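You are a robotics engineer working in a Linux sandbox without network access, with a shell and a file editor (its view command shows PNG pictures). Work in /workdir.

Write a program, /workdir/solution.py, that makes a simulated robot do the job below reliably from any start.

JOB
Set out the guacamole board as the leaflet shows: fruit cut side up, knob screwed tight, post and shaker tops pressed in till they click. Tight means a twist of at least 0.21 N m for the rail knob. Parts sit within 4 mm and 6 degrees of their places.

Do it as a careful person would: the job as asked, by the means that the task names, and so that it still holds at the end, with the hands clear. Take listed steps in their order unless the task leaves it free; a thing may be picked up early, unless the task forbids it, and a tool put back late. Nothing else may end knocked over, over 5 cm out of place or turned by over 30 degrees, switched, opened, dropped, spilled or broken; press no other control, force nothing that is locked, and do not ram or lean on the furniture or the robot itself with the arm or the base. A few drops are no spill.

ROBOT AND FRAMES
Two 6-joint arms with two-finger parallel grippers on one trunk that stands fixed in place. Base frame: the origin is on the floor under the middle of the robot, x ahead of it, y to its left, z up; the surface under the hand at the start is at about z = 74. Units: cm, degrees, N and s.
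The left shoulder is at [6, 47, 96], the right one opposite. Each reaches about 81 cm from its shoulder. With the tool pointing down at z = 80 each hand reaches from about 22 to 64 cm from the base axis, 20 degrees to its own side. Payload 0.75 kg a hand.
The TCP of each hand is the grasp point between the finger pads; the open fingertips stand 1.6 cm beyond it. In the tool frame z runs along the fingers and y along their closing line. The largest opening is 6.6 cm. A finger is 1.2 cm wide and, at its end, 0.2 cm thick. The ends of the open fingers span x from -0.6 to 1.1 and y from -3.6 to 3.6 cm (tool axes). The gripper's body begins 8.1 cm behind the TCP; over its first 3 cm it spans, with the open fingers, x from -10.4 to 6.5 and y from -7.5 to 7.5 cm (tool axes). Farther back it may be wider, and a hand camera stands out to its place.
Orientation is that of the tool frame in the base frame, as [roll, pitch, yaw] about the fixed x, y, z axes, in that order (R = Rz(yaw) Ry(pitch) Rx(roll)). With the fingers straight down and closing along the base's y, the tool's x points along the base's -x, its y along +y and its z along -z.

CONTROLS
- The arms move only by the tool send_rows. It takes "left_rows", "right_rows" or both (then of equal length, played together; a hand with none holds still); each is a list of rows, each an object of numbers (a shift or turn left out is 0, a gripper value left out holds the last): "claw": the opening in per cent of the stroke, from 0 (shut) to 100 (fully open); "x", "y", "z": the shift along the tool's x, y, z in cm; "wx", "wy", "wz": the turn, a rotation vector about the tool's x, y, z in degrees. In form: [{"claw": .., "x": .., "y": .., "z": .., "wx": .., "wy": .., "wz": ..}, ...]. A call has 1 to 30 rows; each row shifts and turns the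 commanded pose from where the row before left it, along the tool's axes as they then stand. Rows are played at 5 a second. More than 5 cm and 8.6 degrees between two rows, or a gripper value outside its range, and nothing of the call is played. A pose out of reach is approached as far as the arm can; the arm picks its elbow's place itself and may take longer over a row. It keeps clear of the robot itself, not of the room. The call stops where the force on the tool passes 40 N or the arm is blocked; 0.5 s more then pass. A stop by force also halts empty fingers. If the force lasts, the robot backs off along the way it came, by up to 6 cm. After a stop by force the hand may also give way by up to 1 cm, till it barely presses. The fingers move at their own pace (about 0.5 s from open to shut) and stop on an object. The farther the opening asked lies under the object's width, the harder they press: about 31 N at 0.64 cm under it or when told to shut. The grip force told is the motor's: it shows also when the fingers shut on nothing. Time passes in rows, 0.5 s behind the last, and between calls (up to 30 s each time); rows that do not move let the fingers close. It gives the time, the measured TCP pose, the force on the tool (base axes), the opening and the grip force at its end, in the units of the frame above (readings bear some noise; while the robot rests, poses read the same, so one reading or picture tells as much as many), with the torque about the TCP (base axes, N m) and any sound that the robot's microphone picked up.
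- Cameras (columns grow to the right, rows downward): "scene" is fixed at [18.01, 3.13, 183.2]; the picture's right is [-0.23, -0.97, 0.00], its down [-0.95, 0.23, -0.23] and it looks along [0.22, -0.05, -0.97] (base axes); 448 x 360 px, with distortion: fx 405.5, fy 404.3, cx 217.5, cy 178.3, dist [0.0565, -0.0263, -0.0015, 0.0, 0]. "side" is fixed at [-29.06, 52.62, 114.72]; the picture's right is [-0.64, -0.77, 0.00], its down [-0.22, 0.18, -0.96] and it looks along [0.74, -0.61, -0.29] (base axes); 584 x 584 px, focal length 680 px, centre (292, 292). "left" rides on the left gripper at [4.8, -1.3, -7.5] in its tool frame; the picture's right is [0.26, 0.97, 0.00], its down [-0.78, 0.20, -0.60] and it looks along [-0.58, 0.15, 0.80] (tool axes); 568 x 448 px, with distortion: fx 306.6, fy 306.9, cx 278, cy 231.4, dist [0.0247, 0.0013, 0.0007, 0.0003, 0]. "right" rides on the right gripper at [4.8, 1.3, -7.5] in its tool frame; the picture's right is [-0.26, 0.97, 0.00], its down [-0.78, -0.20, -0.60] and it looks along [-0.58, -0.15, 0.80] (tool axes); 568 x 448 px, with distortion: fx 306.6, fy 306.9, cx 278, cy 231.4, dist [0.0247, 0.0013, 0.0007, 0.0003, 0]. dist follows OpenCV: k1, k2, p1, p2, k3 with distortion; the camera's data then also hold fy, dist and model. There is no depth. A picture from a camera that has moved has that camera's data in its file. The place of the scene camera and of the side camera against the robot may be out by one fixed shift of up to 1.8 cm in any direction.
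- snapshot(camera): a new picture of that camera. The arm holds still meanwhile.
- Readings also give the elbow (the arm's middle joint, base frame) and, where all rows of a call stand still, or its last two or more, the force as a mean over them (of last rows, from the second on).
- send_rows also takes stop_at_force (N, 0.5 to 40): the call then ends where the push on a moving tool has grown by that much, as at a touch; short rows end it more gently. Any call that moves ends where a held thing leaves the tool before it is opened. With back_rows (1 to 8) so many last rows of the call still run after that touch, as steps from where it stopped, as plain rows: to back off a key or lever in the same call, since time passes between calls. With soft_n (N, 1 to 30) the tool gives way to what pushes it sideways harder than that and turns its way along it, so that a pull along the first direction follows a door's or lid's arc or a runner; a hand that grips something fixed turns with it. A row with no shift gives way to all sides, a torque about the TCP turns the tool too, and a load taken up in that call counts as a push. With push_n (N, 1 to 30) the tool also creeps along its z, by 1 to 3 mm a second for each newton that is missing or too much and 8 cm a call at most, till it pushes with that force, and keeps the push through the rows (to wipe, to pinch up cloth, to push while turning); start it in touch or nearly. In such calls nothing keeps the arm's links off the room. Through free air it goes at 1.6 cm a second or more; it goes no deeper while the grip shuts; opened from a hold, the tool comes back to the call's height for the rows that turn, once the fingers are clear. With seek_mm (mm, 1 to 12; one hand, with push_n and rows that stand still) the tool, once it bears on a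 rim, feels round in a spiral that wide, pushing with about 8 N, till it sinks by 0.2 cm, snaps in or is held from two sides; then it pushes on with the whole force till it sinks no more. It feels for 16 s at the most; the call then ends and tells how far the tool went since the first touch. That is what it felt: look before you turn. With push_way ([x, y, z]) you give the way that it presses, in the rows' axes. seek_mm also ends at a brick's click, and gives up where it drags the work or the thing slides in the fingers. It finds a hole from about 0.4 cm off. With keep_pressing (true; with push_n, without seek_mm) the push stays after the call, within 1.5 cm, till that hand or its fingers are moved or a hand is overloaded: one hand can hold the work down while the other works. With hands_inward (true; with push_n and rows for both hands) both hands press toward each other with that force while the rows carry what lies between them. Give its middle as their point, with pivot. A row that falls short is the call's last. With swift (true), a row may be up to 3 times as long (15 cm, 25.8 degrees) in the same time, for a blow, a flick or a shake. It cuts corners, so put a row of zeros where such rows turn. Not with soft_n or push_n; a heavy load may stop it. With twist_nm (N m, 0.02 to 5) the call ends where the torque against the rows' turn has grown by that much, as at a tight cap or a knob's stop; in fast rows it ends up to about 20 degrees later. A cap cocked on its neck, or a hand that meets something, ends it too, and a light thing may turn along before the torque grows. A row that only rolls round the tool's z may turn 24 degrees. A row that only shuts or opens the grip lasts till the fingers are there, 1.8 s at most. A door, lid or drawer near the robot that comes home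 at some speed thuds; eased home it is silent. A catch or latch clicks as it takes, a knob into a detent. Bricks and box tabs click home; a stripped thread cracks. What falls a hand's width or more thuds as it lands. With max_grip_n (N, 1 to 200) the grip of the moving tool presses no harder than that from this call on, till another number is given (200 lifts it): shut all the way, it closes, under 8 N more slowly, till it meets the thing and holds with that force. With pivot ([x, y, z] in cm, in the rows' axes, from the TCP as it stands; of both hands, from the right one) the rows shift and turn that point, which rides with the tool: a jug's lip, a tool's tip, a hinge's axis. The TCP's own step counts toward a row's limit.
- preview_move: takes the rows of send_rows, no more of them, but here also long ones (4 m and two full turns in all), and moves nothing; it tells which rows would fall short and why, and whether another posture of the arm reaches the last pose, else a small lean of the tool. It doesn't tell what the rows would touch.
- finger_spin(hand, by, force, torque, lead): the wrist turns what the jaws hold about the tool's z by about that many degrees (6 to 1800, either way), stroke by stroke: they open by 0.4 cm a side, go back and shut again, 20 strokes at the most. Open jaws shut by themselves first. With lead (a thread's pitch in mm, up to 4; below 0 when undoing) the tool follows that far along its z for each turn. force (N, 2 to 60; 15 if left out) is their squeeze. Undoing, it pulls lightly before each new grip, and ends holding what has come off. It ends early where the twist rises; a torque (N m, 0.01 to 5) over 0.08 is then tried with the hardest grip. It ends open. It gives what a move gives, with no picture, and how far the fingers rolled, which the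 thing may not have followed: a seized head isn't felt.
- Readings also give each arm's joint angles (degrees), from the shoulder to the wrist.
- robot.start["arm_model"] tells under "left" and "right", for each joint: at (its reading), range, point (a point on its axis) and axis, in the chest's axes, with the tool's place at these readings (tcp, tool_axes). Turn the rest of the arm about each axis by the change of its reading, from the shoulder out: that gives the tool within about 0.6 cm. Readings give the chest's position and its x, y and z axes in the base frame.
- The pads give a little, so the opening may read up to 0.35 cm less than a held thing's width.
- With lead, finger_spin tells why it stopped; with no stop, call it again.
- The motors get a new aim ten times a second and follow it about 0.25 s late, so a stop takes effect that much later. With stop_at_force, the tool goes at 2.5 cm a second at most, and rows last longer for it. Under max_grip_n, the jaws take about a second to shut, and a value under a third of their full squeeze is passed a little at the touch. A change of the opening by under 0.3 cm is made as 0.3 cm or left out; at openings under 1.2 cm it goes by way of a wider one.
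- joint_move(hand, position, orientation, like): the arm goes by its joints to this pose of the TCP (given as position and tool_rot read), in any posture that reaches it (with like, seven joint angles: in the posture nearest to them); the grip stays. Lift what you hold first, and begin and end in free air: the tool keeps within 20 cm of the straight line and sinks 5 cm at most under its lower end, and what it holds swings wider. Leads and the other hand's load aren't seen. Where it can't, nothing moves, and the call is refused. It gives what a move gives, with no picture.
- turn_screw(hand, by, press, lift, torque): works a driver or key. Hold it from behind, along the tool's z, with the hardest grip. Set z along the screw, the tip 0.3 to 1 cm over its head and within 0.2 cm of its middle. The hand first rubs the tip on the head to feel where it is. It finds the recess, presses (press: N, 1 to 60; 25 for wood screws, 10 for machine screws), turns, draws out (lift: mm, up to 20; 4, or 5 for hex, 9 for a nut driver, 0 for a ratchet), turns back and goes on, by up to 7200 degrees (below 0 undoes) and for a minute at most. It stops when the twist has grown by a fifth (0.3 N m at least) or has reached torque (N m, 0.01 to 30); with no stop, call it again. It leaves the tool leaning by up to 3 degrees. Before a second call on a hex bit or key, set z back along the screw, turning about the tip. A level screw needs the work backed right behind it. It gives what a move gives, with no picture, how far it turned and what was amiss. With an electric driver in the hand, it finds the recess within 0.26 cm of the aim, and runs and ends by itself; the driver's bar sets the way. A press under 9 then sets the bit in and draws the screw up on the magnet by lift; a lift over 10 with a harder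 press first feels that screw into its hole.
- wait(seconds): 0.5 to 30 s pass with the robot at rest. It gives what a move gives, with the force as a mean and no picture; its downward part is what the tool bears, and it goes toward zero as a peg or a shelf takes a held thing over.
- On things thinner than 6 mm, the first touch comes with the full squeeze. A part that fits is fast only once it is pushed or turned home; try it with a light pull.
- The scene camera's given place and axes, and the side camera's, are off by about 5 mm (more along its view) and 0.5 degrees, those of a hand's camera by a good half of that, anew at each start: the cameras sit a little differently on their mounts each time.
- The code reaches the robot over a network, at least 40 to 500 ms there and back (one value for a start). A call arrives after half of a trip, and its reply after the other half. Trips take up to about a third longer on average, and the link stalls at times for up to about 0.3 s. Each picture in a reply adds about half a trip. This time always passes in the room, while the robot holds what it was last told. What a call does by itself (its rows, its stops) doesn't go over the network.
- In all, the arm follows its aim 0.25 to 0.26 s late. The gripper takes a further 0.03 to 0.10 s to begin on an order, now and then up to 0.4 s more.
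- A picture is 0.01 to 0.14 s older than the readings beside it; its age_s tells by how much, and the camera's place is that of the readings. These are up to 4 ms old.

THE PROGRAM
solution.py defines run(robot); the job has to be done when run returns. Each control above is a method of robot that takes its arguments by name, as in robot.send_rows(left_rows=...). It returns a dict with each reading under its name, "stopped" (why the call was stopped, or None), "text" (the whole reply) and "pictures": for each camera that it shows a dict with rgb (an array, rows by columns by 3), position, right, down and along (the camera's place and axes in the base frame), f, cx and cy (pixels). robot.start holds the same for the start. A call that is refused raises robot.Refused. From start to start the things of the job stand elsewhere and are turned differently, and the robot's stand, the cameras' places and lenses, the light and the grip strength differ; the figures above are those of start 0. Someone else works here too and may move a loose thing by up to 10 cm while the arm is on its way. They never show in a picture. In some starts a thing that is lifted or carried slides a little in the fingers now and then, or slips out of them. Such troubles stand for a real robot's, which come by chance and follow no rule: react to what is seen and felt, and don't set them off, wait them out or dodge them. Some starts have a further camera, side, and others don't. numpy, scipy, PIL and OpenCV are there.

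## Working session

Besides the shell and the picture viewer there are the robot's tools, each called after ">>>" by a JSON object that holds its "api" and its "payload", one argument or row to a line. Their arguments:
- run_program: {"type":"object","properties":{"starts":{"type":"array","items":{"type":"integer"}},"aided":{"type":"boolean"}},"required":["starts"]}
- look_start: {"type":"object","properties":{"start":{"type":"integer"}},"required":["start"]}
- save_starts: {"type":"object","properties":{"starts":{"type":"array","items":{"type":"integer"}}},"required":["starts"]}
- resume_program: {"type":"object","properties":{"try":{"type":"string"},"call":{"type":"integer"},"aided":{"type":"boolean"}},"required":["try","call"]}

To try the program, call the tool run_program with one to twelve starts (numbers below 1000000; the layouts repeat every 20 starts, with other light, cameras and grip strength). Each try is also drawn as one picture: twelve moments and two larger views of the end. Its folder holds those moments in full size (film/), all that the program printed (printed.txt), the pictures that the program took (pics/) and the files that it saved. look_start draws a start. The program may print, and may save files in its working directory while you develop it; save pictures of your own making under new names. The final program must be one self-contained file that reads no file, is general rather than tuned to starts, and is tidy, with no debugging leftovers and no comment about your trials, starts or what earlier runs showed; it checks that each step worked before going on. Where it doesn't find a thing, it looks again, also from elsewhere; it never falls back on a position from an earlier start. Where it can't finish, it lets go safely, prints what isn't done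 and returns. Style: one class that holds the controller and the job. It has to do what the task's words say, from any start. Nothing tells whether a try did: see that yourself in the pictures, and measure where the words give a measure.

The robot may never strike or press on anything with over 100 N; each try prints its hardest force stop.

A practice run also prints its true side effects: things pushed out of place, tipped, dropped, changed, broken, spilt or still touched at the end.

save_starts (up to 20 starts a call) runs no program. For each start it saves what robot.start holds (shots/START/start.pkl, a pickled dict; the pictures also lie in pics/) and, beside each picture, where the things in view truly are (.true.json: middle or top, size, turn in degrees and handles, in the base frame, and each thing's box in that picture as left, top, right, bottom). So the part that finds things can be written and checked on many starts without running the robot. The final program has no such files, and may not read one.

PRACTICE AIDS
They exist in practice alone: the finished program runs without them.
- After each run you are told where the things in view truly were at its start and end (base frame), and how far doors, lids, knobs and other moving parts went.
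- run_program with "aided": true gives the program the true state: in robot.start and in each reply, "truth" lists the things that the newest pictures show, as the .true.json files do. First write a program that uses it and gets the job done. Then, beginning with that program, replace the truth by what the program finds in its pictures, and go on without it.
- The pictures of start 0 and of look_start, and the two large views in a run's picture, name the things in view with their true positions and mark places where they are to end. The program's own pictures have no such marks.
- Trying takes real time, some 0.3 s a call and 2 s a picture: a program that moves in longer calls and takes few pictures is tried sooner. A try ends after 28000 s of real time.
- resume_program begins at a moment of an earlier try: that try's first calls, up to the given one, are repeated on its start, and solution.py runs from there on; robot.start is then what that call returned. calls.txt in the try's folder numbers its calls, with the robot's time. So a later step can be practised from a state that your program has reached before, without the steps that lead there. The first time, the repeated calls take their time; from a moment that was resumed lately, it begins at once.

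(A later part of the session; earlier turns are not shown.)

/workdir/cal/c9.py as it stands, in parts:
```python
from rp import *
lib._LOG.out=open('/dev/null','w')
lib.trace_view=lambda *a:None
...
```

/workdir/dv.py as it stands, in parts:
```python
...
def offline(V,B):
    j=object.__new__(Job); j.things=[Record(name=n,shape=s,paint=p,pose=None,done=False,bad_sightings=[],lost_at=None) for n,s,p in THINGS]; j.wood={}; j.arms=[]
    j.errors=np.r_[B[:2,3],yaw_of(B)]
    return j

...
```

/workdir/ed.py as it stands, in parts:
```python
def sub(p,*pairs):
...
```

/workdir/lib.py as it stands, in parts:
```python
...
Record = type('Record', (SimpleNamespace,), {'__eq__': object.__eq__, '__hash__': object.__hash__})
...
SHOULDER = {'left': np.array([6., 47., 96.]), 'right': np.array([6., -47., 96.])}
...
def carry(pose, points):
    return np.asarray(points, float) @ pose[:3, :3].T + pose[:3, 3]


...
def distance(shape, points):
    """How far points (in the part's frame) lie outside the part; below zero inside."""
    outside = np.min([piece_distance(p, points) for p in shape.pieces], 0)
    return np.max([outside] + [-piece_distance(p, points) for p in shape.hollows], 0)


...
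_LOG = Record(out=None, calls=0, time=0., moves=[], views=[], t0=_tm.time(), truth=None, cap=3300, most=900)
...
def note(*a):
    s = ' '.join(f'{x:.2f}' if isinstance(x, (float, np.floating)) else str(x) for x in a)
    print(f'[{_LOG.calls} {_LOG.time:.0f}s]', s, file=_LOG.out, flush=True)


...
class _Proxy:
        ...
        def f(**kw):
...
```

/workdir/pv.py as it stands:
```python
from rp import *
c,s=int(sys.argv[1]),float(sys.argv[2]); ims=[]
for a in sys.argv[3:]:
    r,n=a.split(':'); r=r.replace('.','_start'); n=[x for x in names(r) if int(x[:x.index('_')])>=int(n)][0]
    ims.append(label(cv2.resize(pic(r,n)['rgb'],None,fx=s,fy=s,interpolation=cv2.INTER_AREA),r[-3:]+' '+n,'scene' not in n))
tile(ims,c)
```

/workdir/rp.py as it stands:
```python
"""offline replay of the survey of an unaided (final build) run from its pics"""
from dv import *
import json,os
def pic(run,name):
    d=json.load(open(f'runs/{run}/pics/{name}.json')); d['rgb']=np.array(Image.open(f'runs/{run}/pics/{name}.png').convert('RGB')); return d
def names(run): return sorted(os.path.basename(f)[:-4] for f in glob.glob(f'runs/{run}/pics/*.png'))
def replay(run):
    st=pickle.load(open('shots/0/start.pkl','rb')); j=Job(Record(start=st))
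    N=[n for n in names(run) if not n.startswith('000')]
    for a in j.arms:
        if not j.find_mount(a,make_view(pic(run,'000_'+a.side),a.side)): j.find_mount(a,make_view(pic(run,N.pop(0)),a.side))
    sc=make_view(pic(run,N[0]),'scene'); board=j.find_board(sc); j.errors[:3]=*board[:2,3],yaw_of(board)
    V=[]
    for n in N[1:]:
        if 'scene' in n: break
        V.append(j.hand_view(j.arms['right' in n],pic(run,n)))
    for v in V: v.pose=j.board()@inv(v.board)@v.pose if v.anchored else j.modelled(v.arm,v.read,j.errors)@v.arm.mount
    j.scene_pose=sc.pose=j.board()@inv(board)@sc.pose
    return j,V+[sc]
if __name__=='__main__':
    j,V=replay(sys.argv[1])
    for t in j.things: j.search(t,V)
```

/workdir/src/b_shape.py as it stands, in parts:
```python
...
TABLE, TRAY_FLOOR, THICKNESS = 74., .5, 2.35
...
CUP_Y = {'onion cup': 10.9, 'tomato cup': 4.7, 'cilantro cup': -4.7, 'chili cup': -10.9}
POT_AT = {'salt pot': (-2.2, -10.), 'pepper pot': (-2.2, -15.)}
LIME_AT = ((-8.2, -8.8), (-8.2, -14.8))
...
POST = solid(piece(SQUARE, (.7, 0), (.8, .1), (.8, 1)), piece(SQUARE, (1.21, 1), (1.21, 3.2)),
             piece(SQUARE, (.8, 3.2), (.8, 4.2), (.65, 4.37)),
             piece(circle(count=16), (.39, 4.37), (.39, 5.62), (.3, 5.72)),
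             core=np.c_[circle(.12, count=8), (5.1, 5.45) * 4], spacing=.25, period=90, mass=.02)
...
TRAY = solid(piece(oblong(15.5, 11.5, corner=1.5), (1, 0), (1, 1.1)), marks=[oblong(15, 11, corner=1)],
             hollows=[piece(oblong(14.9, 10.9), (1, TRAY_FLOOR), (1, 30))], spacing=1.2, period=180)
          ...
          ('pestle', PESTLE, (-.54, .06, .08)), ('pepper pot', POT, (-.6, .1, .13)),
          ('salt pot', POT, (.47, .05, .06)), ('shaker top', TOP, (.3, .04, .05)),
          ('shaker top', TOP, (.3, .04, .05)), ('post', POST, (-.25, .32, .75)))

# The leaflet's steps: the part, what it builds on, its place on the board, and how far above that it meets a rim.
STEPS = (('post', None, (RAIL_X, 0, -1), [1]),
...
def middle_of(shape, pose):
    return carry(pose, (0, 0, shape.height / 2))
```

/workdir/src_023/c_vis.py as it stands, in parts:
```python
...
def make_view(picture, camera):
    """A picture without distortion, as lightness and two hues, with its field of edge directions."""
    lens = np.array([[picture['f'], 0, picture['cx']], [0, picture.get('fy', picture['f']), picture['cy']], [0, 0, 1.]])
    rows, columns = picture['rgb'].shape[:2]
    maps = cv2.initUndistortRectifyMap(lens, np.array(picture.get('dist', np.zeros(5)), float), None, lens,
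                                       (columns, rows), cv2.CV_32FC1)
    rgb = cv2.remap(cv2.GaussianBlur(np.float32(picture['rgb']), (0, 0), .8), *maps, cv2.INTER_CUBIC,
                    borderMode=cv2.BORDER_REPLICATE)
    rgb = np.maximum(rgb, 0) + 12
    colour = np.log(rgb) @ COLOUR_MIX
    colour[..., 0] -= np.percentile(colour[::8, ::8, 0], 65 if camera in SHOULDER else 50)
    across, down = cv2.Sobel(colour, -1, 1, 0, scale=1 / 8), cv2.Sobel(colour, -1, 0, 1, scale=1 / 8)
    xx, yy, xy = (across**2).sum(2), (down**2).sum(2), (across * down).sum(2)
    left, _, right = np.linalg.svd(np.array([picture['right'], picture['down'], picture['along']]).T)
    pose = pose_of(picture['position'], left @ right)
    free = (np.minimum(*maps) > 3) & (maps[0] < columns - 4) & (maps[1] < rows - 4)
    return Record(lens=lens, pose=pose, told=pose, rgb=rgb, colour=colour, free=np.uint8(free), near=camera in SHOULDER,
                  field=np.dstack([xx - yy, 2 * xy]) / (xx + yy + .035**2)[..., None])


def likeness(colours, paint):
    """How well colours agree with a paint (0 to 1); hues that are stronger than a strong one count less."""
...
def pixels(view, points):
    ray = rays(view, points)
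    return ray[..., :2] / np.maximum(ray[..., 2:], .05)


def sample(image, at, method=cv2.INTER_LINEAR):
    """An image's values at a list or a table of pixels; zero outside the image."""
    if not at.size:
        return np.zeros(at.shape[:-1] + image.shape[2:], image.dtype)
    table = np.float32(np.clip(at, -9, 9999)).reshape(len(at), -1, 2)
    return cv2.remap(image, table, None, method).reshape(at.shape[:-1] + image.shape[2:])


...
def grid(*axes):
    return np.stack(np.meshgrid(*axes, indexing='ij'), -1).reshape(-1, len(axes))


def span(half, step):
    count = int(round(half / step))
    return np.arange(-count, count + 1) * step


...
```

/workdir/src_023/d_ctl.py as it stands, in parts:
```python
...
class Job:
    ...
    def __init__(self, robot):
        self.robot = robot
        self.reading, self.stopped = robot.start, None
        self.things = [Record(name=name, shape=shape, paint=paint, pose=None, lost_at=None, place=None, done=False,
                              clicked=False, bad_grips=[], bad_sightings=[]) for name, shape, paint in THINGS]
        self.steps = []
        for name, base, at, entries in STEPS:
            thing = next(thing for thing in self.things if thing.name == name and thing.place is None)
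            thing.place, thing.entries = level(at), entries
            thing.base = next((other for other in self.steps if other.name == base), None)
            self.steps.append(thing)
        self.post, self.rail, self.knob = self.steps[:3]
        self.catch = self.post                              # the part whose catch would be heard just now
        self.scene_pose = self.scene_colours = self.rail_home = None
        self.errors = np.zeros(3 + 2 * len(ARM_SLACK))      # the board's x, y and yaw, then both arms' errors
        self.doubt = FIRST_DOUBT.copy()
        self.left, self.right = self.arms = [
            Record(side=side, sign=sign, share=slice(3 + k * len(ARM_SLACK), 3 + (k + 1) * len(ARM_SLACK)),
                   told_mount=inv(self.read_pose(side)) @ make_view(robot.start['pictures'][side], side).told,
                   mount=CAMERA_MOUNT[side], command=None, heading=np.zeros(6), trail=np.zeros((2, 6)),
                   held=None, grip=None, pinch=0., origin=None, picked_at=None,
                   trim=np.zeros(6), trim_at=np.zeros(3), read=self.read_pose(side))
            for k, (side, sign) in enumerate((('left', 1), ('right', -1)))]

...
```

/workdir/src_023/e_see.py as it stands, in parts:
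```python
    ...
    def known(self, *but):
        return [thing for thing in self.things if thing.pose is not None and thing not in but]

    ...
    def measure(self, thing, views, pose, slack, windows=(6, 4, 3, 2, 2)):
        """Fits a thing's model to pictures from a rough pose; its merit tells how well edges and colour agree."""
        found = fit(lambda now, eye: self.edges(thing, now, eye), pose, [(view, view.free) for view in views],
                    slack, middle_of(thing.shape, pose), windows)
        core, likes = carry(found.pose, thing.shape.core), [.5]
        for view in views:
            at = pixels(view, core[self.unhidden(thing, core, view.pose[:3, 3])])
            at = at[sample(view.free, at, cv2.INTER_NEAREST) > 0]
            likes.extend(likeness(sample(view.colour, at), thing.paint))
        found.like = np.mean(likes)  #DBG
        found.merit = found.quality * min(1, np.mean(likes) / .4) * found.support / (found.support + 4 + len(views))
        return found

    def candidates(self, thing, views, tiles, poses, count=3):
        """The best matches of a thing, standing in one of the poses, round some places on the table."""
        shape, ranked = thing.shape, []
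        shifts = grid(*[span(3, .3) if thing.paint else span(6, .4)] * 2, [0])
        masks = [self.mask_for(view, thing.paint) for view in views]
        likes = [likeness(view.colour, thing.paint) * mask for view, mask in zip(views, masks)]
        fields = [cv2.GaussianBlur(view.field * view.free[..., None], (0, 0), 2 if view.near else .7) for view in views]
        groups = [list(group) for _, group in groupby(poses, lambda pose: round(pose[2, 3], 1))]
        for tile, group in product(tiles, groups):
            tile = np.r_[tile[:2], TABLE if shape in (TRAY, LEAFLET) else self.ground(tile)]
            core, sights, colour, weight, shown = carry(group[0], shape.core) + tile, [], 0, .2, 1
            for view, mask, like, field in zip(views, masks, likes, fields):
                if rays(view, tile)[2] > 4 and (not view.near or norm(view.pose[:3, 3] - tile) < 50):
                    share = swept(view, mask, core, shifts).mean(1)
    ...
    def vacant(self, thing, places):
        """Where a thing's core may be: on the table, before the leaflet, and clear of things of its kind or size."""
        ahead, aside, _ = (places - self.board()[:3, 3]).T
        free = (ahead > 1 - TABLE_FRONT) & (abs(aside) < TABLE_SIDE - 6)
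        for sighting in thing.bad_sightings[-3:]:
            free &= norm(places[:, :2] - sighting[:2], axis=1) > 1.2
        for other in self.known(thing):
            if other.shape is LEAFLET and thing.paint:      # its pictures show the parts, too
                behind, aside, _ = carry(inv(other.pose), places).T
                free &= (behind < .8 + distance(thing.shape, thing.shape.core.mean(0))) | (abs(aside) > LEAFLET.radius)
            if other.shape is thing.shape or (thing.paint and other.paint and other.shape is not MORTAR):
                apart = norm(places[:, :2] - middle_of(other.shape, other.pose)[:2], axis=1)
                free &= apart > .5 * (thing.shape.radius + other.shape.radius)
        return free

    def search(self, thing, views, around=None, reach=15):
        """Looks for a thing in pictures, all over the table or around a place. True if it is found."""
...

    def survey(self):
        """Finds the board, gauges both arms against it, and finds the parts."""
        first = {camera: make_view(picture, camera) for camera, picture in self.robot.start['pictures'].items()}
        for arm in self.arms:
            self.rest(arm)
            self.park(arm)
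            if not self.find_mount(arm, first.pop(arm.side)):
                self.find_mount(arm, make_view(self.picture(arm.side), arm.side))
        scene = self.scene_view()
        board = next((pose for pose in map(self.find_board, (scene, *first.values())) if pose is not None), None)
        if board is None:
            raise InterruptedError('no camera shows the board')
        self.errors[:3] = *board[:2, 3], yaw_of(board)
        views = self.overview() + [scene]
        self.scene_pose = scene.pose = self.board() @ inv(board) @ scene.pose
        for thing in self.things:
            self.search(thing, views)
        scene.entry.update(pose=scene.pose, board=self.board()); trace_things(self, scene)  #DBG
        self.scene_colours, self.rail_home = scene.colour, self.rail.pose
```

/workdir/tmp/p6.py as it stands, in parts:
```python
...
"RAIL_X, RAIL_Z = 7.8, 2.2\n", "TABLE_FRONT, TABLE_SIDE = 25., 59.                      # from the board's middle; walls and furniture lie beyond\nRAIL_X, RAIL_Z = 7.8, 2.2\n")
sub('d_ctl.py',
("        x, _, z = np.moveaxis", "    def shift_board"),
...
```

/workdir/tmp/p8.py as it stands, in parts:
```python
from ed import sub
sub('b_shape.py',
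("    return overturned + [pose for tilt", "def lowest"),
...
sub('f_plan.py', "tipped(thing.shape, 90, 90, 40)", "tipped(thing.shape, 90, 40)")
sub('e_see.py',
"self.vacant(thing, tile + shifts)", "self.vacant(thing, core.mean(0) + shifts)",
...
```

```bash
cd /workdir && python - <<'EOF'
from ed import sub
sub('c_vis.py',
"""    return Record(lens=lens, pose=pose, told=pose, rgb=rgb, colour=colour, free=np.uint8(free), near=camera in SHOULDER,
                  field=np.dstack([xx - yy, 2 * xy]) / (xx + yy + .035**2)[..., None])
""",
"""    return Record(camera=camera, near=camera in SHOULDER, lens=lens, pose=pose, told=pose, rgb=rgb, colour=colour,
                  free=np.uint8(free), field=np.dstack([xx - yy, 2 * xy]) / (xx + yy + .035**2)[..., None])
""")
sub('b_shape.py',
"""('post', POST, (-.25, .32, .75)))
""","""('post', POST, (-.25, .32, .75)))
TRAY_PAINT = (0, .17, .31)
""")
sub('d_ctl.py',
"""        self.scene_pose = self.scene_colours = self.rail_home = None
""","""        self.scene_pose = self.scene_colours = self.rail_home = None
        self.casts = dict.fromkeys(('left', 'right', 'scene'), 0)
""")
sub('e_see.py',
"carry(found.pose, thing.shape.core), [.5]","carry(found.pose, thing.shape.core), [0]",
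"likeness(sample(view.colour, at), thing.paint)","likeness(sample(view.colour, at) - self.casts[view.camera], thing.paint)",
"likeness(view.colour, thing.paint) * mask for view, mask in zip(views, masks)]",
"likeness(view.colour - self.casts[view.camera], thing.paint) * mask\n                 for view, mask in zip(views, masks)]",
"""    def survey(self):
""",'''    def find_casts(self, views):
        """Finds each camera's colour cast from the trays' floors."""
        floors = [carry(thing.pose, grid(span(14, 1), span(10, 1), [TRAY_FLOOR]))
                  for thing in self.known() if thing.shape is TRAY]
        for camera in self.casts:
            colours = []
            for view, floor in product([view for view in views if view.camera == camera], floors):
                at = pixels(view, floor)
                colours.extend(sample(view.colour, at[sample(view.free, at, cv2.INTER_NEAREST) > 0]))
            if len(colours) > 200:
                self.casts[camera] = np.float32((np.median(colours, 0) - TRAY_PAINT) * (0, 1, 1))
        note('casts', self.casts)  #DBG

    def survey(self):
''',
"""        for thing in self.things:
            self.search(thing, views)
""","""        for thing in self.things:
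            if self.search(thing, views) and thing.shape is TRAY:
                self.find_casts(views)
""")
EOF
sed -i "s/j.wood={}; j.arms=\[\]/j.casts=dict(left=0,right=0,scene=0); j.arms=[]/" dv.py
./build.py lib && cat > cal/c11.py <<'EOF'
from rp import *
lib._LOG.out=open('/dev/null','w')
lib.trace_view=lambda *a:None
for run in sys.argv[1:]:
    j,V=replay(run); out=[]
    for t in j.things:
        if j.search(t,V) and t.shape is TRAY: j.find_casts(V)
        if t.paint: out.append(f"{t.name[:3]}{j.last[0].merit:.2f}/{j.last[0].like:.2f}" if j.last else t.name+'NONE')
    ex=[]
    st=lib.stances; lib.stances=lambda s,f=False: [] if f else st(s)
    for n in ('shaker top','salt pot','pepper pot','post','knob','pestle','lime'):
        t=Record(**vars([t for t in j.things if t.name==n][0])); t.pose=None; j.search(t,V)
        if j.last and j.last[0].merit>.35: f=j.last[0]; ex.append(f"{n[:3]}{f.merit:.2f}@{carry(inv(j.things[0].pose),middle_of(t.shape,f.pose)).round(1)}")
    lib.stances=st
    print(run[-3:],[c[1:].round(2) for c in j.casts.values()].__repr__().replace('array','').replace(', dtype=float32',''),' '.join(out).replace('0.','.'),'| FALSE',*ex,flush=True)
EOF
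echo 023_start205 023_start202 023_start209 023_start219 022_start143 022_start158 023_start216 023_start200| tr ' ' '\n' | timeout 570 xargs -P2 -n1 ./py cal/c11.py
```

```text
202 [([-0.  ,  0.02]), ([0.03, 0.03]), ([0.01, 0.03])] mor.76/.79 oni.74/.60 tom.77/.70 cil.77/.73 lim.85/.81 lim.79/.91 avo.82/.72 avo.80/.74 chi.87/.48 kno.78/.55 pes.82/.87 pep.71/.67 sal.73/.65 sha.76/.70 sha.74/.70 pos.57/.68 | FALSE sha0.41@[ 0.7 19.5  1.4]
205 [([0.05, 0.04]), ([0.24, 0.17]), ([0., 0.])] mor.81/.85 oni.76/.61 tom.84/.72 cil.83/.78 lim.88/.88 lim.84/.89 avo.84/.78 avo.84/.71 chi.87/.55 kno.83/.68 pes.87/.87 pep.70/.65 sal.75/.63 sha.78/.68 sha.73/.62 pos.65/.66 | FALSE sha0.48@[ 0.8 19.5  1.2] sal0.37@[-18.4  -9.1  -6.8]
209 [([-0.01, -0.  ]), ([-0.05, -0.05]), ([-0.04, -0.06])] mor.71/.79 oni.77/.51 tom.82/.82 cil.77/.67 lim.87/.90 lim.83/.85 avo.81/.67 avo.80/.78 chi.81/.64 kno.78/.71 pes.85/.80 pep.71/.66 sal.72/.68 sha.78/.70 sha.74/.83 pos.55/.58 | FALSE sha0.38@[  0.8 -19.4   1.2] pes0.41@[ -0.7 -12.6   3.3]
219 [([-0., -0.]), ([0.01, 0.  ]), ([0.08, 0.05])] mor.77/.83 oni.78/.57 tom.76/.67 cil.80/.72 lim.88/.77 lim.84/.89 avo.82/.69 avo.80/.77 chi.88/.59 kno.79/.62 pes.84/.88 pep.78/.62 sal.80/.72 sha.80/.67 sha.80/.77 pos.54/.41 | FALSE sha0.38@[  0.5 -19.7   0.7] pes0.35@[ -0.5 -12.7   3.4]
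143 [([0.02, 0.03]), ([-0.04, -0.03]), ([-0.01,  0.01])] mor.79/.86 oni.81/.65 tom.84/.74 cil.82/.75 lim.83/.91 lim.82/.71 avo.84/.77 avo.82/.71 chi.82/.57 kno.80/.64 pes.81/.87 pep.66/.63 sal.70/.69 sha.71/.70 sha.69/.67 pos.53/.57 | FALSE sha0.37@[ 1.  19.1  1.2] pes0.43@[ -0.8 -12.7   3.3]
158 [([0.05, 0.05]), ([0.05, 0.03]), ([ 0.01, -0.01])] mor.79/.81 oni.74/.55 tom.83/.75 cil.84/.71 lim.80/.65 lim.75/.92 avo.82/.71 avo.81/.79 chi.77/.70 kno.80/.63 pes.63/.87 pep.65/.63 sal.71/.66 sha.70/.66 sha.68/.67 pos.61/.65 | FALSE sha0.36@[  0.6 -19.4   1.1] pes0.35@[ -0.4 -12.2   3.3]
216 [([-0.02,  0.  ]), ([0.03, 0.03]), ([-0.03, -0.01])] mor.76/.85 oni.82/.61 tom.78/.71 cil.73/.68 lim.84/.86 lim.84/.89 avo.84/.76 avo.82/.71 chi.78/.81 kno.83/.64 pes.81/.90 pep.69/.64 sal.68/.59 sha.74/.73 sha.69/.66 pos.58/.62 | FALSE sha0.37@[  1.1 -19.5   1. ] pep0.48@[-12.9  30.5  -4.7] pes0.39@[ -0.6 -12.4   3.3]
200 [([-0.03, -0.02]), ([-0.02, -0.  ]), ([-0.01, -0.03])] mor.77/.80 oni.76/.55 tom.85/.75 cil.81/.76 lim.85/.90 lim.82/.88 avo.84/.72 avo.80/.78 chi.82/.80 kno.87/.71 pes.85/.89 pep.70/.64 sal.75/.67 sha.77/.72 sha.74/.68 pos.67/.63 | FALSE sha0.44@[  0.5 -19.3   1.2] pes0.43@[ -0.3 -12.7   3.3]
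```

```bash
cd /workdir && python - <<'EOF'
from ed import sub
sub('e_see.py',"(behind < .8 + distance(","(behind < .5 + distance(")
EOF
./build.py
```

```text
(no output)
```

>>> {"api": "run_program", "payload": {
  "starts": [205,375,325,334,337,339,330,365,376,316,326,328],
  "aided": true
}}

```text
start 205: the program ran to its end; ended at 1170 s after 646 calls; force stops 0; side effects: none; picture: runs/029_start205/film.png
truly, at the start (base frame, cm): guacamole board middle [49.1, -9.0, 75.2], turned -95.0 degrees; cup rail middle [29.7, -12.2, 74.6], turned -92.0 degrees; onion cup middle [55.4, -32.5, 77.1], turned 44.0 degrees; tomato cup middle [46.4, 19.4, 77.1], turned -93.0 degrees; cilantro cup middle [38.8, 19.9, 77.1], turned -93.0 degrees; chili cup middle [68.3, -44.8, 76.6], turned -9.0 degrees; stone mortar middle [53.9, 30.8, 77.4], turned -111.0 degrees; stone pestle middle [47.2, -47.2, 78.0], turned -90.0 degrees; halved avocado middle [40.2, 29.7, 75.9], turned 87.0 degrees; halved lime middle [32.4, -34.3, 75.8], turned 149.0 degrees; halved avocado middle [32.8, 30.2, 75.9], turned 87.0 degrees; halved lime middle [35.3, -46.6, 75.8], turned 164.0 degrees; salt pot middle [47.4, -34.4, 76.6], turned -90.0 degrees; pepper pot middle [47.4, -40.8, 76.6], turned -90.0 degrees; rail post middle [55.9, 19.1, 77.4], turned 94.0 degrees; rail knob middle [31.3, 18.7, 76.3], turned -27.0 degrees
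truly, at the end (base frame, cm): guacamole board middle [48.7, -9.2, 75.2], turned -95.0 degrees; cup rail middle [56.5, -9.9, 79.2], turned 85.0 degrees; onion cup middle [57.4, 0.9, 78.9], turned 23.0 degrees; tomato cup middle [56.9, -5.2, 78.9], turned -41.0 degrees; cilantro cup middle [56.1, -14.6, 78.9], turned -102.0 degrees; chili cup middle [55.6, -20.8, 78.9], turned 40.0 degrees; stone mortar middle [44.5, -8.8, 78.2], turned -94.0 degrees; stone pestle middle [49.7, -15.8, 78.8], turned -114.0 degrees; halved avocado middle [41.7, 2.9, 76.7], turned 87.0 degrees; halved lime middle [39.3, -23.1, 76.7], turned -107.0 degrees; halved avocado middle [49.0, 2.0, 76.7], turned 83.0 degrees; halved lime middle [39.7, -17.2, 76.7], turned -173.0 degrees; salt pot middle [45.6, -19.0, 77.4], turned -42.0 degrees; pepper pot middle [45.1, -23.9, 77.4], turned -32.0 degrees; rail post middle [56.5, -9.9, 78.2], turned -5.0 degrees; rail knob middle [56.5, -9.9, 81.6], turned -84.0 degrees
Trying again: the arm was stopped over the place.
The board is set out.

start 375: the program ran to its end; ended at 1056 s after 701 calls; force stops 0; side effects: none; picture: runs/029_start375/film.png
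truly, at the start (base frame, cm): guacamole board middle [49.8, -8.0, 75.2], turned -88.0 degrees; cup rail middle [31.6, -9.8, 74.6], turned -85.0 degrees; onion cup middle [56.5, -36.2, 77.1], turned 174.0 degrees; tomato cup middle [46.7, 19.6, 77.1], turned -89.0 degrees; cilantro cup middle [39.1, 19.5, 77.1], turned -89.0 degrees; chili cup middle [66.0, -43.6, 76.6], turned -29.0 degrees; stone mortar middle [54.0, 31.0, 77.4], turned -154.0 degrees; stone pestle middle [45.3, -43.1, 78.0], turned -41.0 degrees; halved avocado middle [39.9, 29.1, 75.9], turned -60.0 degrees; halved lime middle [33.8, -35.8, 75.8], turned -90.0 degrees; halved avocado middle [30.6, 27.0, 75.9], turned -96.0 degrees; halved lime middle [31.5, -47.2, 75.8], turned -104.0 degrees; salt pot middle [47.4, -34.4, 76.6], turned -90.0 degrees; pepper pot middle [39.9, -42.1, 76.6], turned -94.0 degrees; rail post middle [62.7, 15.4, 76.9], turned 4.0 degrees; rail knob middle [33.9, 16.6, 76.3], turned 17.0 degrees
truly, at the end (base frame, cm): guacamole board middle [49.7, -8.1, 75.2], turned -89.0 degrees; cup rail middle [57.5, -8.0, 79.2], turned -89.0 degrees; onion cup middle [57.2, 3.0, 78.9], turned -99.0 degrees; tomato cup middle [57.4, -3.2, 78.9], turned 175.0 degrees; cilantro cup middle [57.7, -12.6, 78.9], turned -108.0 degrees; chili cup middle [57.8, -18.9, 78.9], turned 15.0 degrees; stone mortar middle [45.5, -8.2, 78.2], turned -87.0 degrees; stone pestle middle [51.4, -14.5, 78.8], turned -63.0 degrees; halved avocado middle [48.5, 3.3, 76.7], turned 91.0 degrees; halved lime middle [41.9, -23.0, 76.7], turned 21.0 degrees; halved avocado middle [41.4, 3.0, 76.7], turned 92.0 degrees; halved lime middle [41.7, -17.1, 76.7], turned -71.0 degrees; salt pot middle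 [47.6, -18.2, 77.4], turned -37.0 degrees; pepper pot middle [47.8, -23.2, 77.4], turned -26.0 degrees; rail post middle [57.5, -8.0, 78.2], turned -89.0 degrees; rail knob middle [57.5, -8.0, 81.6], turned -39.0 degrees
The board is set out.

start 325: the program ran to its end; ended at 1192 s after 727 calls; force stops 0; side effects: none; picture: runs/029_start325/film.png
truly, at the start (base frame, cm): guacamole board middle [49.1, -9.0, 75.2], turned -95.0 degrees; cup rail middle [29.7, -12.2, 74.6], turned -92.0 degrees; onion cup middle [55.4, -32.5, 77.1], turned 44.0 degrees; tomato cup middle [46.4, 19.4, 77.1], turned -93.0 degrees; cilantro cup middle [38.8, 19.9, 77.1], turned -93.0 degrees; chili cup middle [68.3, -44.8, 76.6], turned -9.0 degrees; stone mortar middle [53.9, 30.8, 77.4], turned -111.0 degrees; stone pestle middle [47.2, -47.2, 78.0], turned -90.0 degrees; halved avocado middle [40.2, 29.7, 75.9], turned 87.0 degrees; halved lime middle [32.4, -34.3, 75.8], turned 149.0 degrees; halved avocado middle [32.8, 30.2, 75.9], turned 87.0 degrees; halved lime middle [35.3, -46.6, 75.8], turned 164.0 degrees; salt pot middle [47.4, -34.4, 76.6], turned -90.0 degrees; pepper pot middle [47.4, -40.8, 76.6], turned -90.0 degrees; rail post middle [55.9, 19.1, 77.4], turned 94.0 degrees; rail knob middle [31.3, 18.7, 76.3], turned -27.0 degrees
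truly, at the end (base frame, cm): guacamole board middle [49.0, -9.0, 75.2], turned -95.0 degrees; cup rail middle [56.8, -9.6, 79.2], turned 85.0 degrees; onion cup middle [57.8, 1.2, 78.9], turned 5.0 degrees; tomato cup middle [57.2, -5.0, 78.9], turned -155.0 degrees; cilantro cup middle [56.4, -14.4, 78.9], turned -117.0 degrees; chili cup middle [55.9, -20.5, 78.9], turned 39.0 degrees; stone mortar middle [44.8, -8.7, 78.2], turned -93.0 degrees; stone pestle middle [50.0, -15.6, 78.8], turned -113.0 degrees; halved avocado middle [49.0, 2.3, 76.7], turned 85.0 degrees; halved lime middle [39.4, -23.0, 76.7], turned -118.0 degrees; halved avocado middle [42.0, 2.8, 76.7], turned 87.0 degrees; halved lime middle [40.0, -17.1, 76.7], turned -173.0 degrees; salt pot middle [46.0, -18.8, 77.4], turned -42.0 degrees; pepper pot middle [45.5, -23.8, 77.4], turned -30.0 degrees; rail post middle [56.8, -9.6, 78.2], turned -4.0 degrees; rail knob middle [56.8, -9.6, 81.6], turned -76.0 degrees
Trying again: the tomato cup did not go in.
Trying again: the shaker top slipped out of the fingers.
The board is set out.

start 334: the program ran to its end; ended at 1225 s after 686 calls; force stops 0; side effects: none; picture: runs/029_start334/film.png
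truly, at the start (base frame, cm): guacamole board middle [53.2, -8.5, 75.2], turned -90.0 degrees; cup rail middle [35.1, -11.3, 74.6], turned -85.0 degrees; onion cup middle [67.4, -43.5, 76.6], turned -8.0 degrees; tomato cup middle [51.2, 18.2, 77.1], turned -87.0 degrees; cilantro cup middle [43.6, 17.7, 77.1], turned -87.0 degrees; chili cup middle [61.6, -33.6, 77.1], turned -110.0 degrees; stone mortar middle [54.8, 28.0, 77.4], turned -87.0 degrees; stone pestle middle [51.5, -46.9, 78.0], turned -91.0 degrees; halved avocado middle [44.1, 27.3, 75.9], turned -84.0 degrees; halved lime middle [38.4, -35.2, 75.8], turned -91.0 degrees; halved avocado middle [35.2, 29.2, 75.9], turned 105.0 degrees; halved lime middle [38.2, -44.0, 75.8], turned -91.0 degrees; salt pot middle [53.7, -34.8, 76.6], turned 20.0 degrees; pepper pot middle [51.9, -40.5, 76.6], turned -91.0 degrees; rail post middle [61.1, 16.2, 77.4], turned -64.0 degrees; rail knob middle [35.6, 14.3, 76.3], turned 115.0 degrees
truly, at the end (base frame, cm): guacamole board middle [53.1, -8.5, 75.2], turned -90.0 degrees; cup rail middle [60.9, -8.6, 79.1], turned -90.0 degrees; onion cup middle [60.8, 2.3, 78.9], turned -8.0 degrees; tomato cup middle [60.8, -3.9, 78.9], turned -178.0 degrees; cilantro cup middle [60.9, -13.2, 78.9], turned -112.0 degrees; chili cup middle [60.8, -19.4, 78.9], turned -77.0 degrees; stone mortar middle [48.9, -8.3, 78.2], turned -90.0 degrees; stone pestle middle [54.6, -14.9, 78.8], turned -110.0 degrees; halved avocado middle [52.2, 2.8, 76.7], turned 88.0 degrees; halved lime middle [44.7, -17.2, 76.7], turned -86.0 degrees; halved avocado middle [45.1, 2.8, 76.7], turned 90.0 degrees; halved lime middle [44.6, -23.1, 76.7], turned 33.0 degrees; salt pot middle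 [50.7, -18.5, 77.4], turned 68.0 degrees; pepper pot middle [50.7, -23.5, 77.4], turned -40.0 degrees; rail post middle [60.9, -8.5, 78.2], turned -93.0 degrees; rail knob middle [60.9, -8.5, 81.6], turned 71.0 degrees
Trying again: the avocado has turned too far in the fingers.
The board is set out.

start 337: the program ran to its end; ended at 946 s after 611 calls; force stops 0; side effects: none; picture: runs/029_start337/film.png
truly, at the start (base frame, cm): guacamole board middle [44.7, -8.6, 75.2], turned -89.0 degrees; cup rail middle [27.5, -14.1, 74.6], turned -89.0 degrees; onion cup middle [63.3, -34.8, 76.6], turned 106.0 degrees; tomato cup middle [43.3, 18.0, 77.1], turned -86.0 degrees; cilantro cup middle [35.7, 17.5, 77.1], turned -86.0 degrees; chili cup middle [49.7, -43.0, 77.1], turned -90.0 degrees; stone mortar middle [46.8, 27.9, 77.4], turned -86.0 degrees; stone pestle middle [42.2, -47.2, 78.0], turned -90.0 degrees; halved avocado middle [35.8, 27.5, 75.9], turned 94.0 degrees; halved lime middle [27.9, -37.1, 75.8], turned -75.0 degrees; halved avocado middle [28.4, 26.9, 75.9], turned 94.0 degrees; halved lime middle [28.8, -44.6, 75.8], turned -90.0 degrees; salt pot middle [41.0, -34.0, 76.6], turned 24.0 degrees; pepper pot middle [42.3, -39.3, 76.6], turned -179.0 degrees; rail post middle [49.4, 14.9, 77.4], turned -166.0 degrees; rail knob middle [30.0, 15.6, 76.3], turned -8.0 degrees
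truly, at the end (base frame, cm): guacamole board middle [44.7, -8.6, 75.2], turned -89.0 degrees; cup rail middle [52.4, -8.5, 79.2], turned -89.0 degrees; onion cup middle [52.1, 2.4, 78.9], turned 131.0 degrees; tomato cup middle [52.3, -3.8, 78.9], turned -173.0 degrees; cilantro cup middle [52.6, -13.2, 78.9], turned -85.0 degrees; chili cup middle [52.6, -19.3, 78.9], turned -43.0 degrees; stone mortar middle [40.4, -8.6, 78.2], turned 151.0 degrees; stone pestle middle [46.3, -15.0, 78.8], turned -106.0 degrees; halved avocado middle [43.6, 2.6, 76.7], turned 91.0 degrees; halved lime middle [36.7, -23.6, 76.7], turned -137.0 degrees; halved avocado middle [36.3, 2.6, 76.7], turned 91.0 degrees; halved lime middle [36.5, -17.5, 76.7], turned -19.0 degrees; salt pot middle [42.6, -18.6, 77.4], turned 27.0 degrees; pepper pot middle [42.7, -23.6, 77.4], turned -126.0 degrees; rail post middle [52.5, -8.4, 78.2], turned 92.0 degrees; rail knob middle [52.5, -8.4, 81.6], turned -46.0 degrees
The board is set out.

start 339: the program ran to its end; ended at 1428 s after 724 calls; force stops 0; side effects: none; picture: runs/029_start339/film.png
truly, at the start (base frame, cm): guacamole board middle [54.7, -9.2, 75.2], turned -86.0 degrees; cup rail middle [35.1, -7.0, 74.6], turned -96.0 degrees; onion cup middle [58.6, -35.4, 77.1], turned -90.0 degrees; tomato cup middle [51.8, 15.6, 77.1], turned -54.0 degrees; cilantro cup middle [45.2, 17.8, 77.1], turned -90.0 degrees; chili cup middle [71.9, -39.1, 76.6], turned 178.0 degrees; stone mortar middle [60.8, 31.8, 77.4], turned 128.0 degrees; stone pestle middle [54.6, -46.0, 78.0], turned -55.0 degrees; halved avocado middle [46.0, 27.8, 75.9], turned 90.0 degrees; halved lime middle [37.7, -36.0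, 75.8], turned -90.0 degrees; halved avocado middle [38.6, 27.8, 75.9], turned 90.0 degrees; halved lime middle [35.3, -48.9, 75.8], turned 0.0 degrees; salt pot middle [52.9, -34.3, 76.6], turned -149.0 degrees; pepper pot middle [52.7, -40.0, 76.6], turned -6.0 degrees; rail post middle [69.3, 18.6, 76.2], turned 105.0 degrees; rail knob middle [38.0, 17.8, 76.3], turned -90.0 degrees
truly, at the end (base frame, cm): guacamole board middle [54.4, -9.3, 75.2], turned -87.0 degrees; cup rail middle [62.2, -8.9, 79.2], turned -86.0 degrees; onion cup middle [61.5, 2.0, 78.9], turned 6.0 degrees; tomato cup middle [61.9, -4.2, 78.9], turned -115.0 degrees; cilantro cup middle [62.5, -13.6, 78.9], turned -100.0 degrees; chili cup middle [62.9, -19.8, 78.9], turned -135.0 degrees; stone mortar middle [50.2, -9.7, 78.2], turned 154.0 degrees; stone pestle middle [56.4, -15.7, 78.8], turned -113.0 degrees; halved avocado middle [52.8, 1.8, 76.7], turned 92.0 degrees; halved lime middle [47.2, -24.6, 76.7], turned -157.0 degrees; halved avocado middle [45.8, 1.4, 76.7], turned 92.0 degrees; halved lime middle [46.7, -18.6, 76.7], turned -6.0 degrees; salt pot middle [52.8, -19.4, 77.4], turned -120.0 degrees; pepper pot middle [53.1, -24.4, 77.4], turned 54.0 degrees; rail post middle [62.2, -8.9, 78.2], turned -179.0 degrees; rail knob middle [62.2, -8.9, 81.6], turned -156.0 degrees
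Trying again: the pestle slipped out of the fingers.
The board is set out.

start 330: the program ran to its end; ended at 1144 s after 727 calls; force stops 0; side effects: none; picture: runs/029_start330/film.png
truly, at the start (base frame, cm): guacamole board middle [48.1, -11.9, 75.2], turned -85.0 degrees; cup rail middle [29.2, -14.8, 74.6], turned -88.0 degrees; onion cup middle [61.9, -40.4, 76.6], turned 53.0 degrees; tomato cup middle [47.6, 15.5, 77.1], turned -94.0 degrees; cilantro cup middle [40.0, 16.1, 77.1], turned -94.0 degrees; chili cup middle [70.7, -45.6, 76.6], turned -142.0 degrees; stone mortar middle [52.5, 24.8, 77.4], turned -94.0 degrees; stone pestle middle [47.2, -52.2, 78.0], turned -90.0 degrees; halved avocado middle [41.6, 26.0, 75.9], turned 86.0 degrees; halved lime middle [33.4, -43.2, 75.8], turned -179.0 degrees; halved avocado middle [32.9, 26.1, 75.9], turned -9.0 degrees; halved lime middle [33.8, -49.6, 75.8], turned -90.0 degrees; salt pot middle [48.2, -40.1, 76.6], turned -36.0 degrees; pepper pot middle [52.2, -46.6, 76.6], turned 66.0 degrees; rail post middle [56.3, 12.9, 77.4], turned 8.0 degrees; rail knob middle [34.5, 14.9, 76.3], turned 179.0 degrees
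truly, at the end (base frame, cm): guacamole board middle [48.1, -12.0, 75.2], turned -85.0 degrees; cup rail middle [55.8, -11.4, 79.2], turned -85.0 degrees; onion cup middle [54.9, -0.5, 78.9], turned 108.0 degrees; tomato cup middle [55.5, -6.7, 78.9], turned -45.0 degrees; cilantro cup middle [56.3, -16.0, 78.9], turned -87.0 degrees; chili cup middle [56.7, -22.2, 78.9], turned -88.0 degrees; stone mortar middle [43.9, -12.3, 78.2], turned 153.0 degrees; stone pestle middle [50.2, -18.2, 78.8], turned -95.0 degrees; halved avocado middle [39.2, -1.5, 76.7], turned 95.0 degrees; halved lime middle [41.1, -27.2, 76.7], turned -53.0 degrees; halved avocado middle [46.5, -0.9, 76.7], turned 95.0 degrees; halved lime middle [40.8, -21.3, 76.7], turned -4.0 degrees; salt pot middle [46.6, -22.1, 77.4], turned 27.0 degrees; pepper pot middle [47.1, -27.0, 77.4], turned 133.0 degrees; rail post middle [55.8, -11.3, 78.2], turned -84.0 degrees; rail knob middle [55.8, -11.3, 81.6], turned 139.0 degrees
Trying again: the avocado has turned too far in the fingers.
Trying again: the avocado has turned too far in the fingers.
The board is set out.

start 365: the program ran to its end; ended at 1121 s after 659 calls; force stops 0; side effects: none; picture: runs/029_start365/film.png
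truly, at the start (base frame, cm): guacamole board middle [49.1, -9.0, 75.2], turned -95.0 degrees; cup rail middle [29.7, -12.2, 74.6], turned -92.0 degrees; onion cup middle [55.4, -32.5, 77.1], turned 44.0 degrees; tomato cup middle [46.4, 19.4, 77.1], turned -93.0 degrees; cilantro cup middle [38.8, 19.9, 77.1], turned -93.0 degrees; chili cup middle [68.3, -44.8, 76.6], turned -9.0 degrees; stone mortar middle [53.9, 30.8, 77.4], turned -111.0 degrees; stone pestle middle [47.2, -47.2, 78.0], turned -90.0 degrees; halved avocado middle [40.2, 29.7, 75.9], turned 87.0 degrees; halved lime middle [32.4, -34.3, 75.8], turned 149.0 degrees; halved avocado middle [32.8, 30.2, 75.9], turned 87.0 degrees; halved lime middle [35.3, -46.6, 75.8], turned 164.0 degrees; salt pot middle [47.4, -34.4, 76.6], turned -90.0 degrees; pepper pot middle [47.4, -40.8, 76.6], turned -90.0 degrees; rail post middle [55.9, 19.1, 77.4], turned 94.0 degrees; rail knob middle [31.3, 18.7, 76.3], turned -27.0 degrees
truly, at the end (base frame, cm): guacamole board middle [49.1, -9.0, 75.2], turned -95.0 degrees; cup rail middle [56.9, -9.7, 79.2], turned -94.0 degrees; onion cup middle [57.8, 1.2, 78.9], turned -2.0 degrees; tomato cup middle [57.3, -4.9, 78.9], turned 166.0 degrees; cilantro cup middle [56.6, -14.3, 78.9], turned -106.0 degrees; chili cup middle [56.1, -20.5, 78.9], turned 37.0 degrees; stone mortar middle [44.9, -8.7, 78.2], turned -96.0 degrees; stone pestle middle [50.2, -15.6, 78.8], turned -117.0 degrees; halved avocado middle [41.9, 2.9, 76.7], turned 85.0 degrees; halved lime middle [39.6, -23.0, 76.7], turned -114.0 degrees; halved avocado middle [49.2, 2.2, 76.7], turned 85.0 degrees; halved lime middle [40.2, -17.0, 76.7], turned 130.0 degrees; salt pot middle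 [46.1, -18.8, 77.4], turned -58.0 degrees; pepper pot middle [45.7, -23.8, 77.4], turned -38.0 degrees; rail post middle [56.9, -9.6, 78.2], turned -3.0 degrees; rail knob middle [56.9, -9.6, 81.6], turned -72.0 degrees
Trying again: the rail stands otherwise than planned.
The board is set out.

start 376: the program ran to its end; ended at 1298 s after 640 calls; force stops 0; side effects: none; picture: runs/029_start376/film.png
truly, at the start (base frame, cm): guacamole board middle [48.3, -7.8, 75.2], turned -93.0 degrees; cup rail middle [29.7, -8.0, 74.6], turned -93.0 degrees; onion cup middle [71.6, -34.7, 76.6], turned 107.0 degrees; tomato cup middle [46.8, 18.5, 77.1], turned -87.0 degrees; cilantro cup middle [39.2, 18.1, 77.1], turned -87.0 degrees; chili cup middle [62.0, -43.6, 76.6], turned -123.0 degrees; stone mortar middle [53.2, 30.5, 77.4], turned -60.0 degrees; stone pestle middle [47.2, -47.2, 78.0], turned -90.0 degrees; halved avocado middle [39.9, 30.2, 75.9], turned 78.0 degrees; halved lime middle [33.8, -35.8, 75.8], turned -90.0 degrees; halved avocado middle [32.1, 27.8, 75.9], turned 93.0 degrees; halved lime middle [34.6, -47.1, 75.8], turned -75.0 degrees; salt pot middle [52.4, -33.9, 76.6], turned -54.0 degrees; pepper pot middle [47.4, -40.8, 76.6], turned -90.0 degrees; rail post middle [62.2, 17.0, 76.9], turned -137.0 degrees; rail knob middle [29.7, 20.6, 76.3], turned 80.0 degrees
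truly, at the end (base frame, cm): guacamole board middle [48.0, -8.0, 75.2], turned -93.0 degrees; cup rail middle [55.8, -8.4, 79.1], turned -93.0 degrees; onion cup middle [56.3, 2.5, 78.9], turned 137.0 degrees; tomato cup middle [56.0, -3.6, 78.9], turned -43.0 degrees; cilantro cup middle [55.6, -13.1, 78.9], turned -103.0 degrees; chili cup middle [55.1, -19.3, 78.9], turned -79.0 degrees; stone mortar middle [43.8, -7.7, 78.2], turned 28.0 degrees; stone pestle middle [49.3, -14.4, 78.8], turned -114.0 degrees; halved avocado middle [40.5, 3.6, 76.7], turned 87.0 degrees; halved lime middle [39.2, -22.2, 76.7], turned 17.0 degrees; halved avocado middle [47.8, 3.6, 76.7], turned 87.0 degrees; halved lime middle [39.4, -16.5, 76.7], turned 13.0 degrees; salt pot middle [45.2, -17.9, 77.4], turned -13.0 degrees; pepper pot middle [44.9, -22.9, 77.4], turned -31.0 degrees; rail post middle [55.7, -8.4, 78.2], turned 178.0 degrees; rail knob middle [55.7, -8.4, 81.6], turned 4.0 degrees
The board is set out.

start 316: the program ran to its end; ended at 1275 s after 654 calls; force stops 0; side effects: none; picture: runs/029_start316/film.png
truly, at the start (base frame, cm): guacamole board middle [48.3, -7.8, 75.2], turned -93.0 degrees; cup rail middle [29.7, -8.0, 74.6], turned -93.0 degrees; onion cup middle [71.6, -34.7, 76.6], turned 107.0 degrees; tomato cup middle [46.8, 18.5, 77.1], turned -87.0 degrees; cilantro cup middle [39.2, 18.1, 77.1], turned -87.0 degrees; chili cup middle [62.0, -43.6, 76.6], turned -123.0 degrees; stone mortar middle [53.2, 30.5, 77.4], turned -60.0 degrees; stone pestle middle [47.2, -47.2, 78.0], turned -90.0 degrees; halved avocado middle [39.9, 30.2, 75.9], turned 78.0 degrees; halved lime middle [33.8, -35.8, 75.8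], turned -90.0 degrees; halved avocado middle [32.1, 27.8, 75.9], turned 93.0 degrees; halved lime middle [34.6, -47.1, 75.8], turned -75.0 degrees; salt pot middle [52.4, -33.9, 76.6], turned -54.0 degrees; pepper pot middle [47.4, -40.8, 76.6], turned -90.0 degrees; rail post middle [62.2, 17.0, 76.9], turned -137.0 degrees; rail knob middle [29.7, 20.6, 76.3], turned 80.0 degrees
truly, at the end (base frame, cm): guacamole board middle [47.9, -8.0, 75.2], turned -93.0 degrees; cup rail middle [55.6, -8.4, 79.2], turned -93.0 degrees; onion cup middle [56.1, 2.5, 78.9], turned 161.0 degrees; tomato cup middle [55.8, -3.7, 78.9], turned 168.0 degrees; cilantro cup middle [55.4, -13.1, 78.9], turned -110.0 degrees; chili cup middle [55.1, -19.3, 78.9], turned -84.0 degrees; stone mortar middle [43.7, -7.6, 78.2], turned 28.0 degrees; stone pestle middle [49.1, -14.5, 78.8], turned -116.0 degrees; halved avocado middle [40.3, 3.7, 76.7], turned 87.0 degrees; halved lime middle [38.8, -22.2, 76.7], turned 14.0 degrees; halved avocado middle [47.6, 3.5, 76.7], turned 87.0 degrees; halved lime middle [39.2, -16.3, 76.7], turned -50.0 degrees; salt pot middle [45.1, -17.9, 77.4], turned -6.0 degrees; pepper pot middle [44.8, -22.9, 77.4], turned -28.0 degrees; rail post middle [55.7, -8.4, 78.2], turned 177.0 degrees; rail knob middle [55.7, -8.4, 81.6], turned 8.0 degrees
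The board is set out.

start 326: the program ran to its end; ended at 1366 s after 901 calls; force stops 0; side effects: none; picture: runs/029_start326/film.png
truly, at the start (base frame, cm): guacamole board middle [54.2, -3.7, 75.2], turned -88.0 degrees; cup rail middle [35.8, -0.7, 74.6], turned -89.0 degrees; onion cup middle [59.7, -30.2, 77.1], turned -90.0 degrees; tomato cup middle [52.3, 20.9, 77.1], turned -12.0 degrees; cilantro cup middle [44.2, 22.2, 77.1], turned -87.0 degrees; chili cup middle [73.6, -37.0, 76.6], turned 15.0 degrees; stone mortar middle [56.7, 39.8, 77.3], turned -63.0 degrees; stone pestle middle [55.4, -41.7, 78.0], turned 40.0 degrees; halved avocado middle [44.5, 32.2, 75.9], turned 93.0 degrees; halved lime middle [38.8, -30.8, 75.8], turned -90.0 degrees; halved avocado middle [34.8, 31.1, 75.9], turned -88.0 degrees; halved lime middle [38.5, -43.8, 75.8], turned -54.0 degrees; salt pot middle [52.4, -29.4, 76.6], turned -90.0 degrees; pepper pot middle [54.0, -34.6, 76.6], turned 69.0 degrees; rail post middle [66.4, 25.2, 76.9], turned 9.0 degrees; rail knob middle [37.0, 21.9, 76.3], turned -87.0 degrees
truly, at the end (base frame, cm): guacamole board middle [53.5, -3.9, 75.2], turned -89.0 degrees; cup rail middle [61.2, -3.8, 79.2], turned -89.0 degrees; onion cup middle [61.1, 7.1, 78.9], turned 45.0 degrees; tomato cup middle [61.2, 0.8, 78.9], turned -79.0 degrees; cilantro cup middle [61.3, -8.5, 78.9], turned -108.0 degrees; chili cup middle [61.3, -14.7, 78.9], turned 59.0 degrees; stone mortar middle [49.2, -4.0, 78.2], turned 151.0 degrees; stone pestle middle [55.1, -10.3, 78.8], turned 77.0 degrees; halved avocado middle [52.3, 7.2, 76.7], turned 91.0 degrees; halved lime middle [45.5, -18.8, 76.7], turned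 13.0 degrees; halved avocado middle [34.1, 32.6, 75.9], turned -87.0 degrees; halved lime middle [45.4, -13.1, 76.7], turned 5.0 degrees; salt pot middle [51.4, -14.0, 77.4], turned 0.0 degrees; pepper pot middle [51.5, -18.9, 77.4], turned 114.0 degrees; rail post middle [61.3, -3.8, 78.2], turned -179.0 degrees; rail knob middle [61.3, -3.8, 81.6], turned 157.0 degrees
Trying again: the onion cup did not go in.
Trying again: the avocado has turned too far in the fingers.
Trying again: the arm was stopped on its way.
CRASH ply = getattr(self.robot, control)(**arguments)
  File "solution.py", line 1859, in f
    if _tm.time() - _LOG.t0 > _LOG.cap or _LOG.calls > _LOG.most: raise TimeoutError('dev cap')
                                                                  ^^^^^^^^^^^^^^^^^^^^^^^^^^^^^
TimeoutError: dev cap

start 328: the program ran to its end; ended at 1201 s after 638 calls; force stops 0; side effects: none; picture: runs/029_start328/film.png
truly, at the start (base frame, cm): guacamole board middle [48.8, -8.8, 75.2], turned -88.0 degrees; cup rail middle [30.6, -8.1, 74.6], turned -89.0 degrees; onion cup middle [53.2, -34.4, 77.1], turned -88.0 degrees; tomato cup middle [47.6, 19.0, 77.1], turned -106.0 degrees; cilantro cup middle [39.3, 16.8, 77.1], turned -91.0 degrees; chili cup middle [53.5, -42.2, 77.1], turned -88.0 degrees; stone mortar middle [53.3, 29.0, 77.4], turned 11.0 degrees; stone pestle middle [46.2, -46.7, 78.0], turned -88.0 degrees; halved avocado middle [40.4, 26.7, 75.9], turned 89.0 degrees; halved lime middle [32.4, -35.9, 75.8], turned -88.0 degrees; halved avocado middle [33.0, 26.9, 75.9], turned 89.0 degrees; halved lime middle [32.7, -44.7, 75.8], turned -88.0 degrees; salt pot middle [47.4, -32.9, 76.6], turned 32.0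 degrees; pepper pot middle [46.2, -40.3, 76.6], turned -88.0 degrees; rail post middle [62.7, 17.3, 76.9], turned 129.0 degrees; rail knob middle [32.5, 15.6, 76.3], turned -169.0 degrees
truly, at the end (base frame, cm): guacamole board middle [48.7, -8.8, 75.2], turned -88.0 degrees; cup rail middle [56.5, -8.6, 79.2], turned -87.0 degrees; onion cup middle [55.9, 2.4, 78.9], turned 18.0 degrees; tomato cup middle [56.2, -3.8, 78.9], turned -58.0 degrees; cilantro cup middle [56.7, -13.2, 78.9], turned -103.0 degrees; chili cup middle [56.9, -19.4, 78.9], turned -41.0 degrees; stone mortar middle [44.5, -8.9, 78.2], turned 32.0 degrees; stone pestle middle [50.5, -15.2, 78.8], turned -108.0 degrees; halved avocado middle [47.6, 2.6, 76.7], turned 92.0 degrees; halved lime middle [40.9, -23.9, 76.7], turned 21.0 degrees; halved avocado middle [40.2, 2.3, 76.7], turned 93.0 degrees; halved lime middle [40.8, -18.0, 76.7], turned -55.0 degrees; salt pot middle [46.9, -18.9, 77.4], turned 83.0 degrees; pepper pot middle [47.0, -24.0, 77.4], turned -24.0 degrees; rail post middle [56.5, -8.6, 78.2], turned 92.0 degrees; rail knob middle [56.5, -8.6, 81.6], turned 126.0 degrees
The board is set out.
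```

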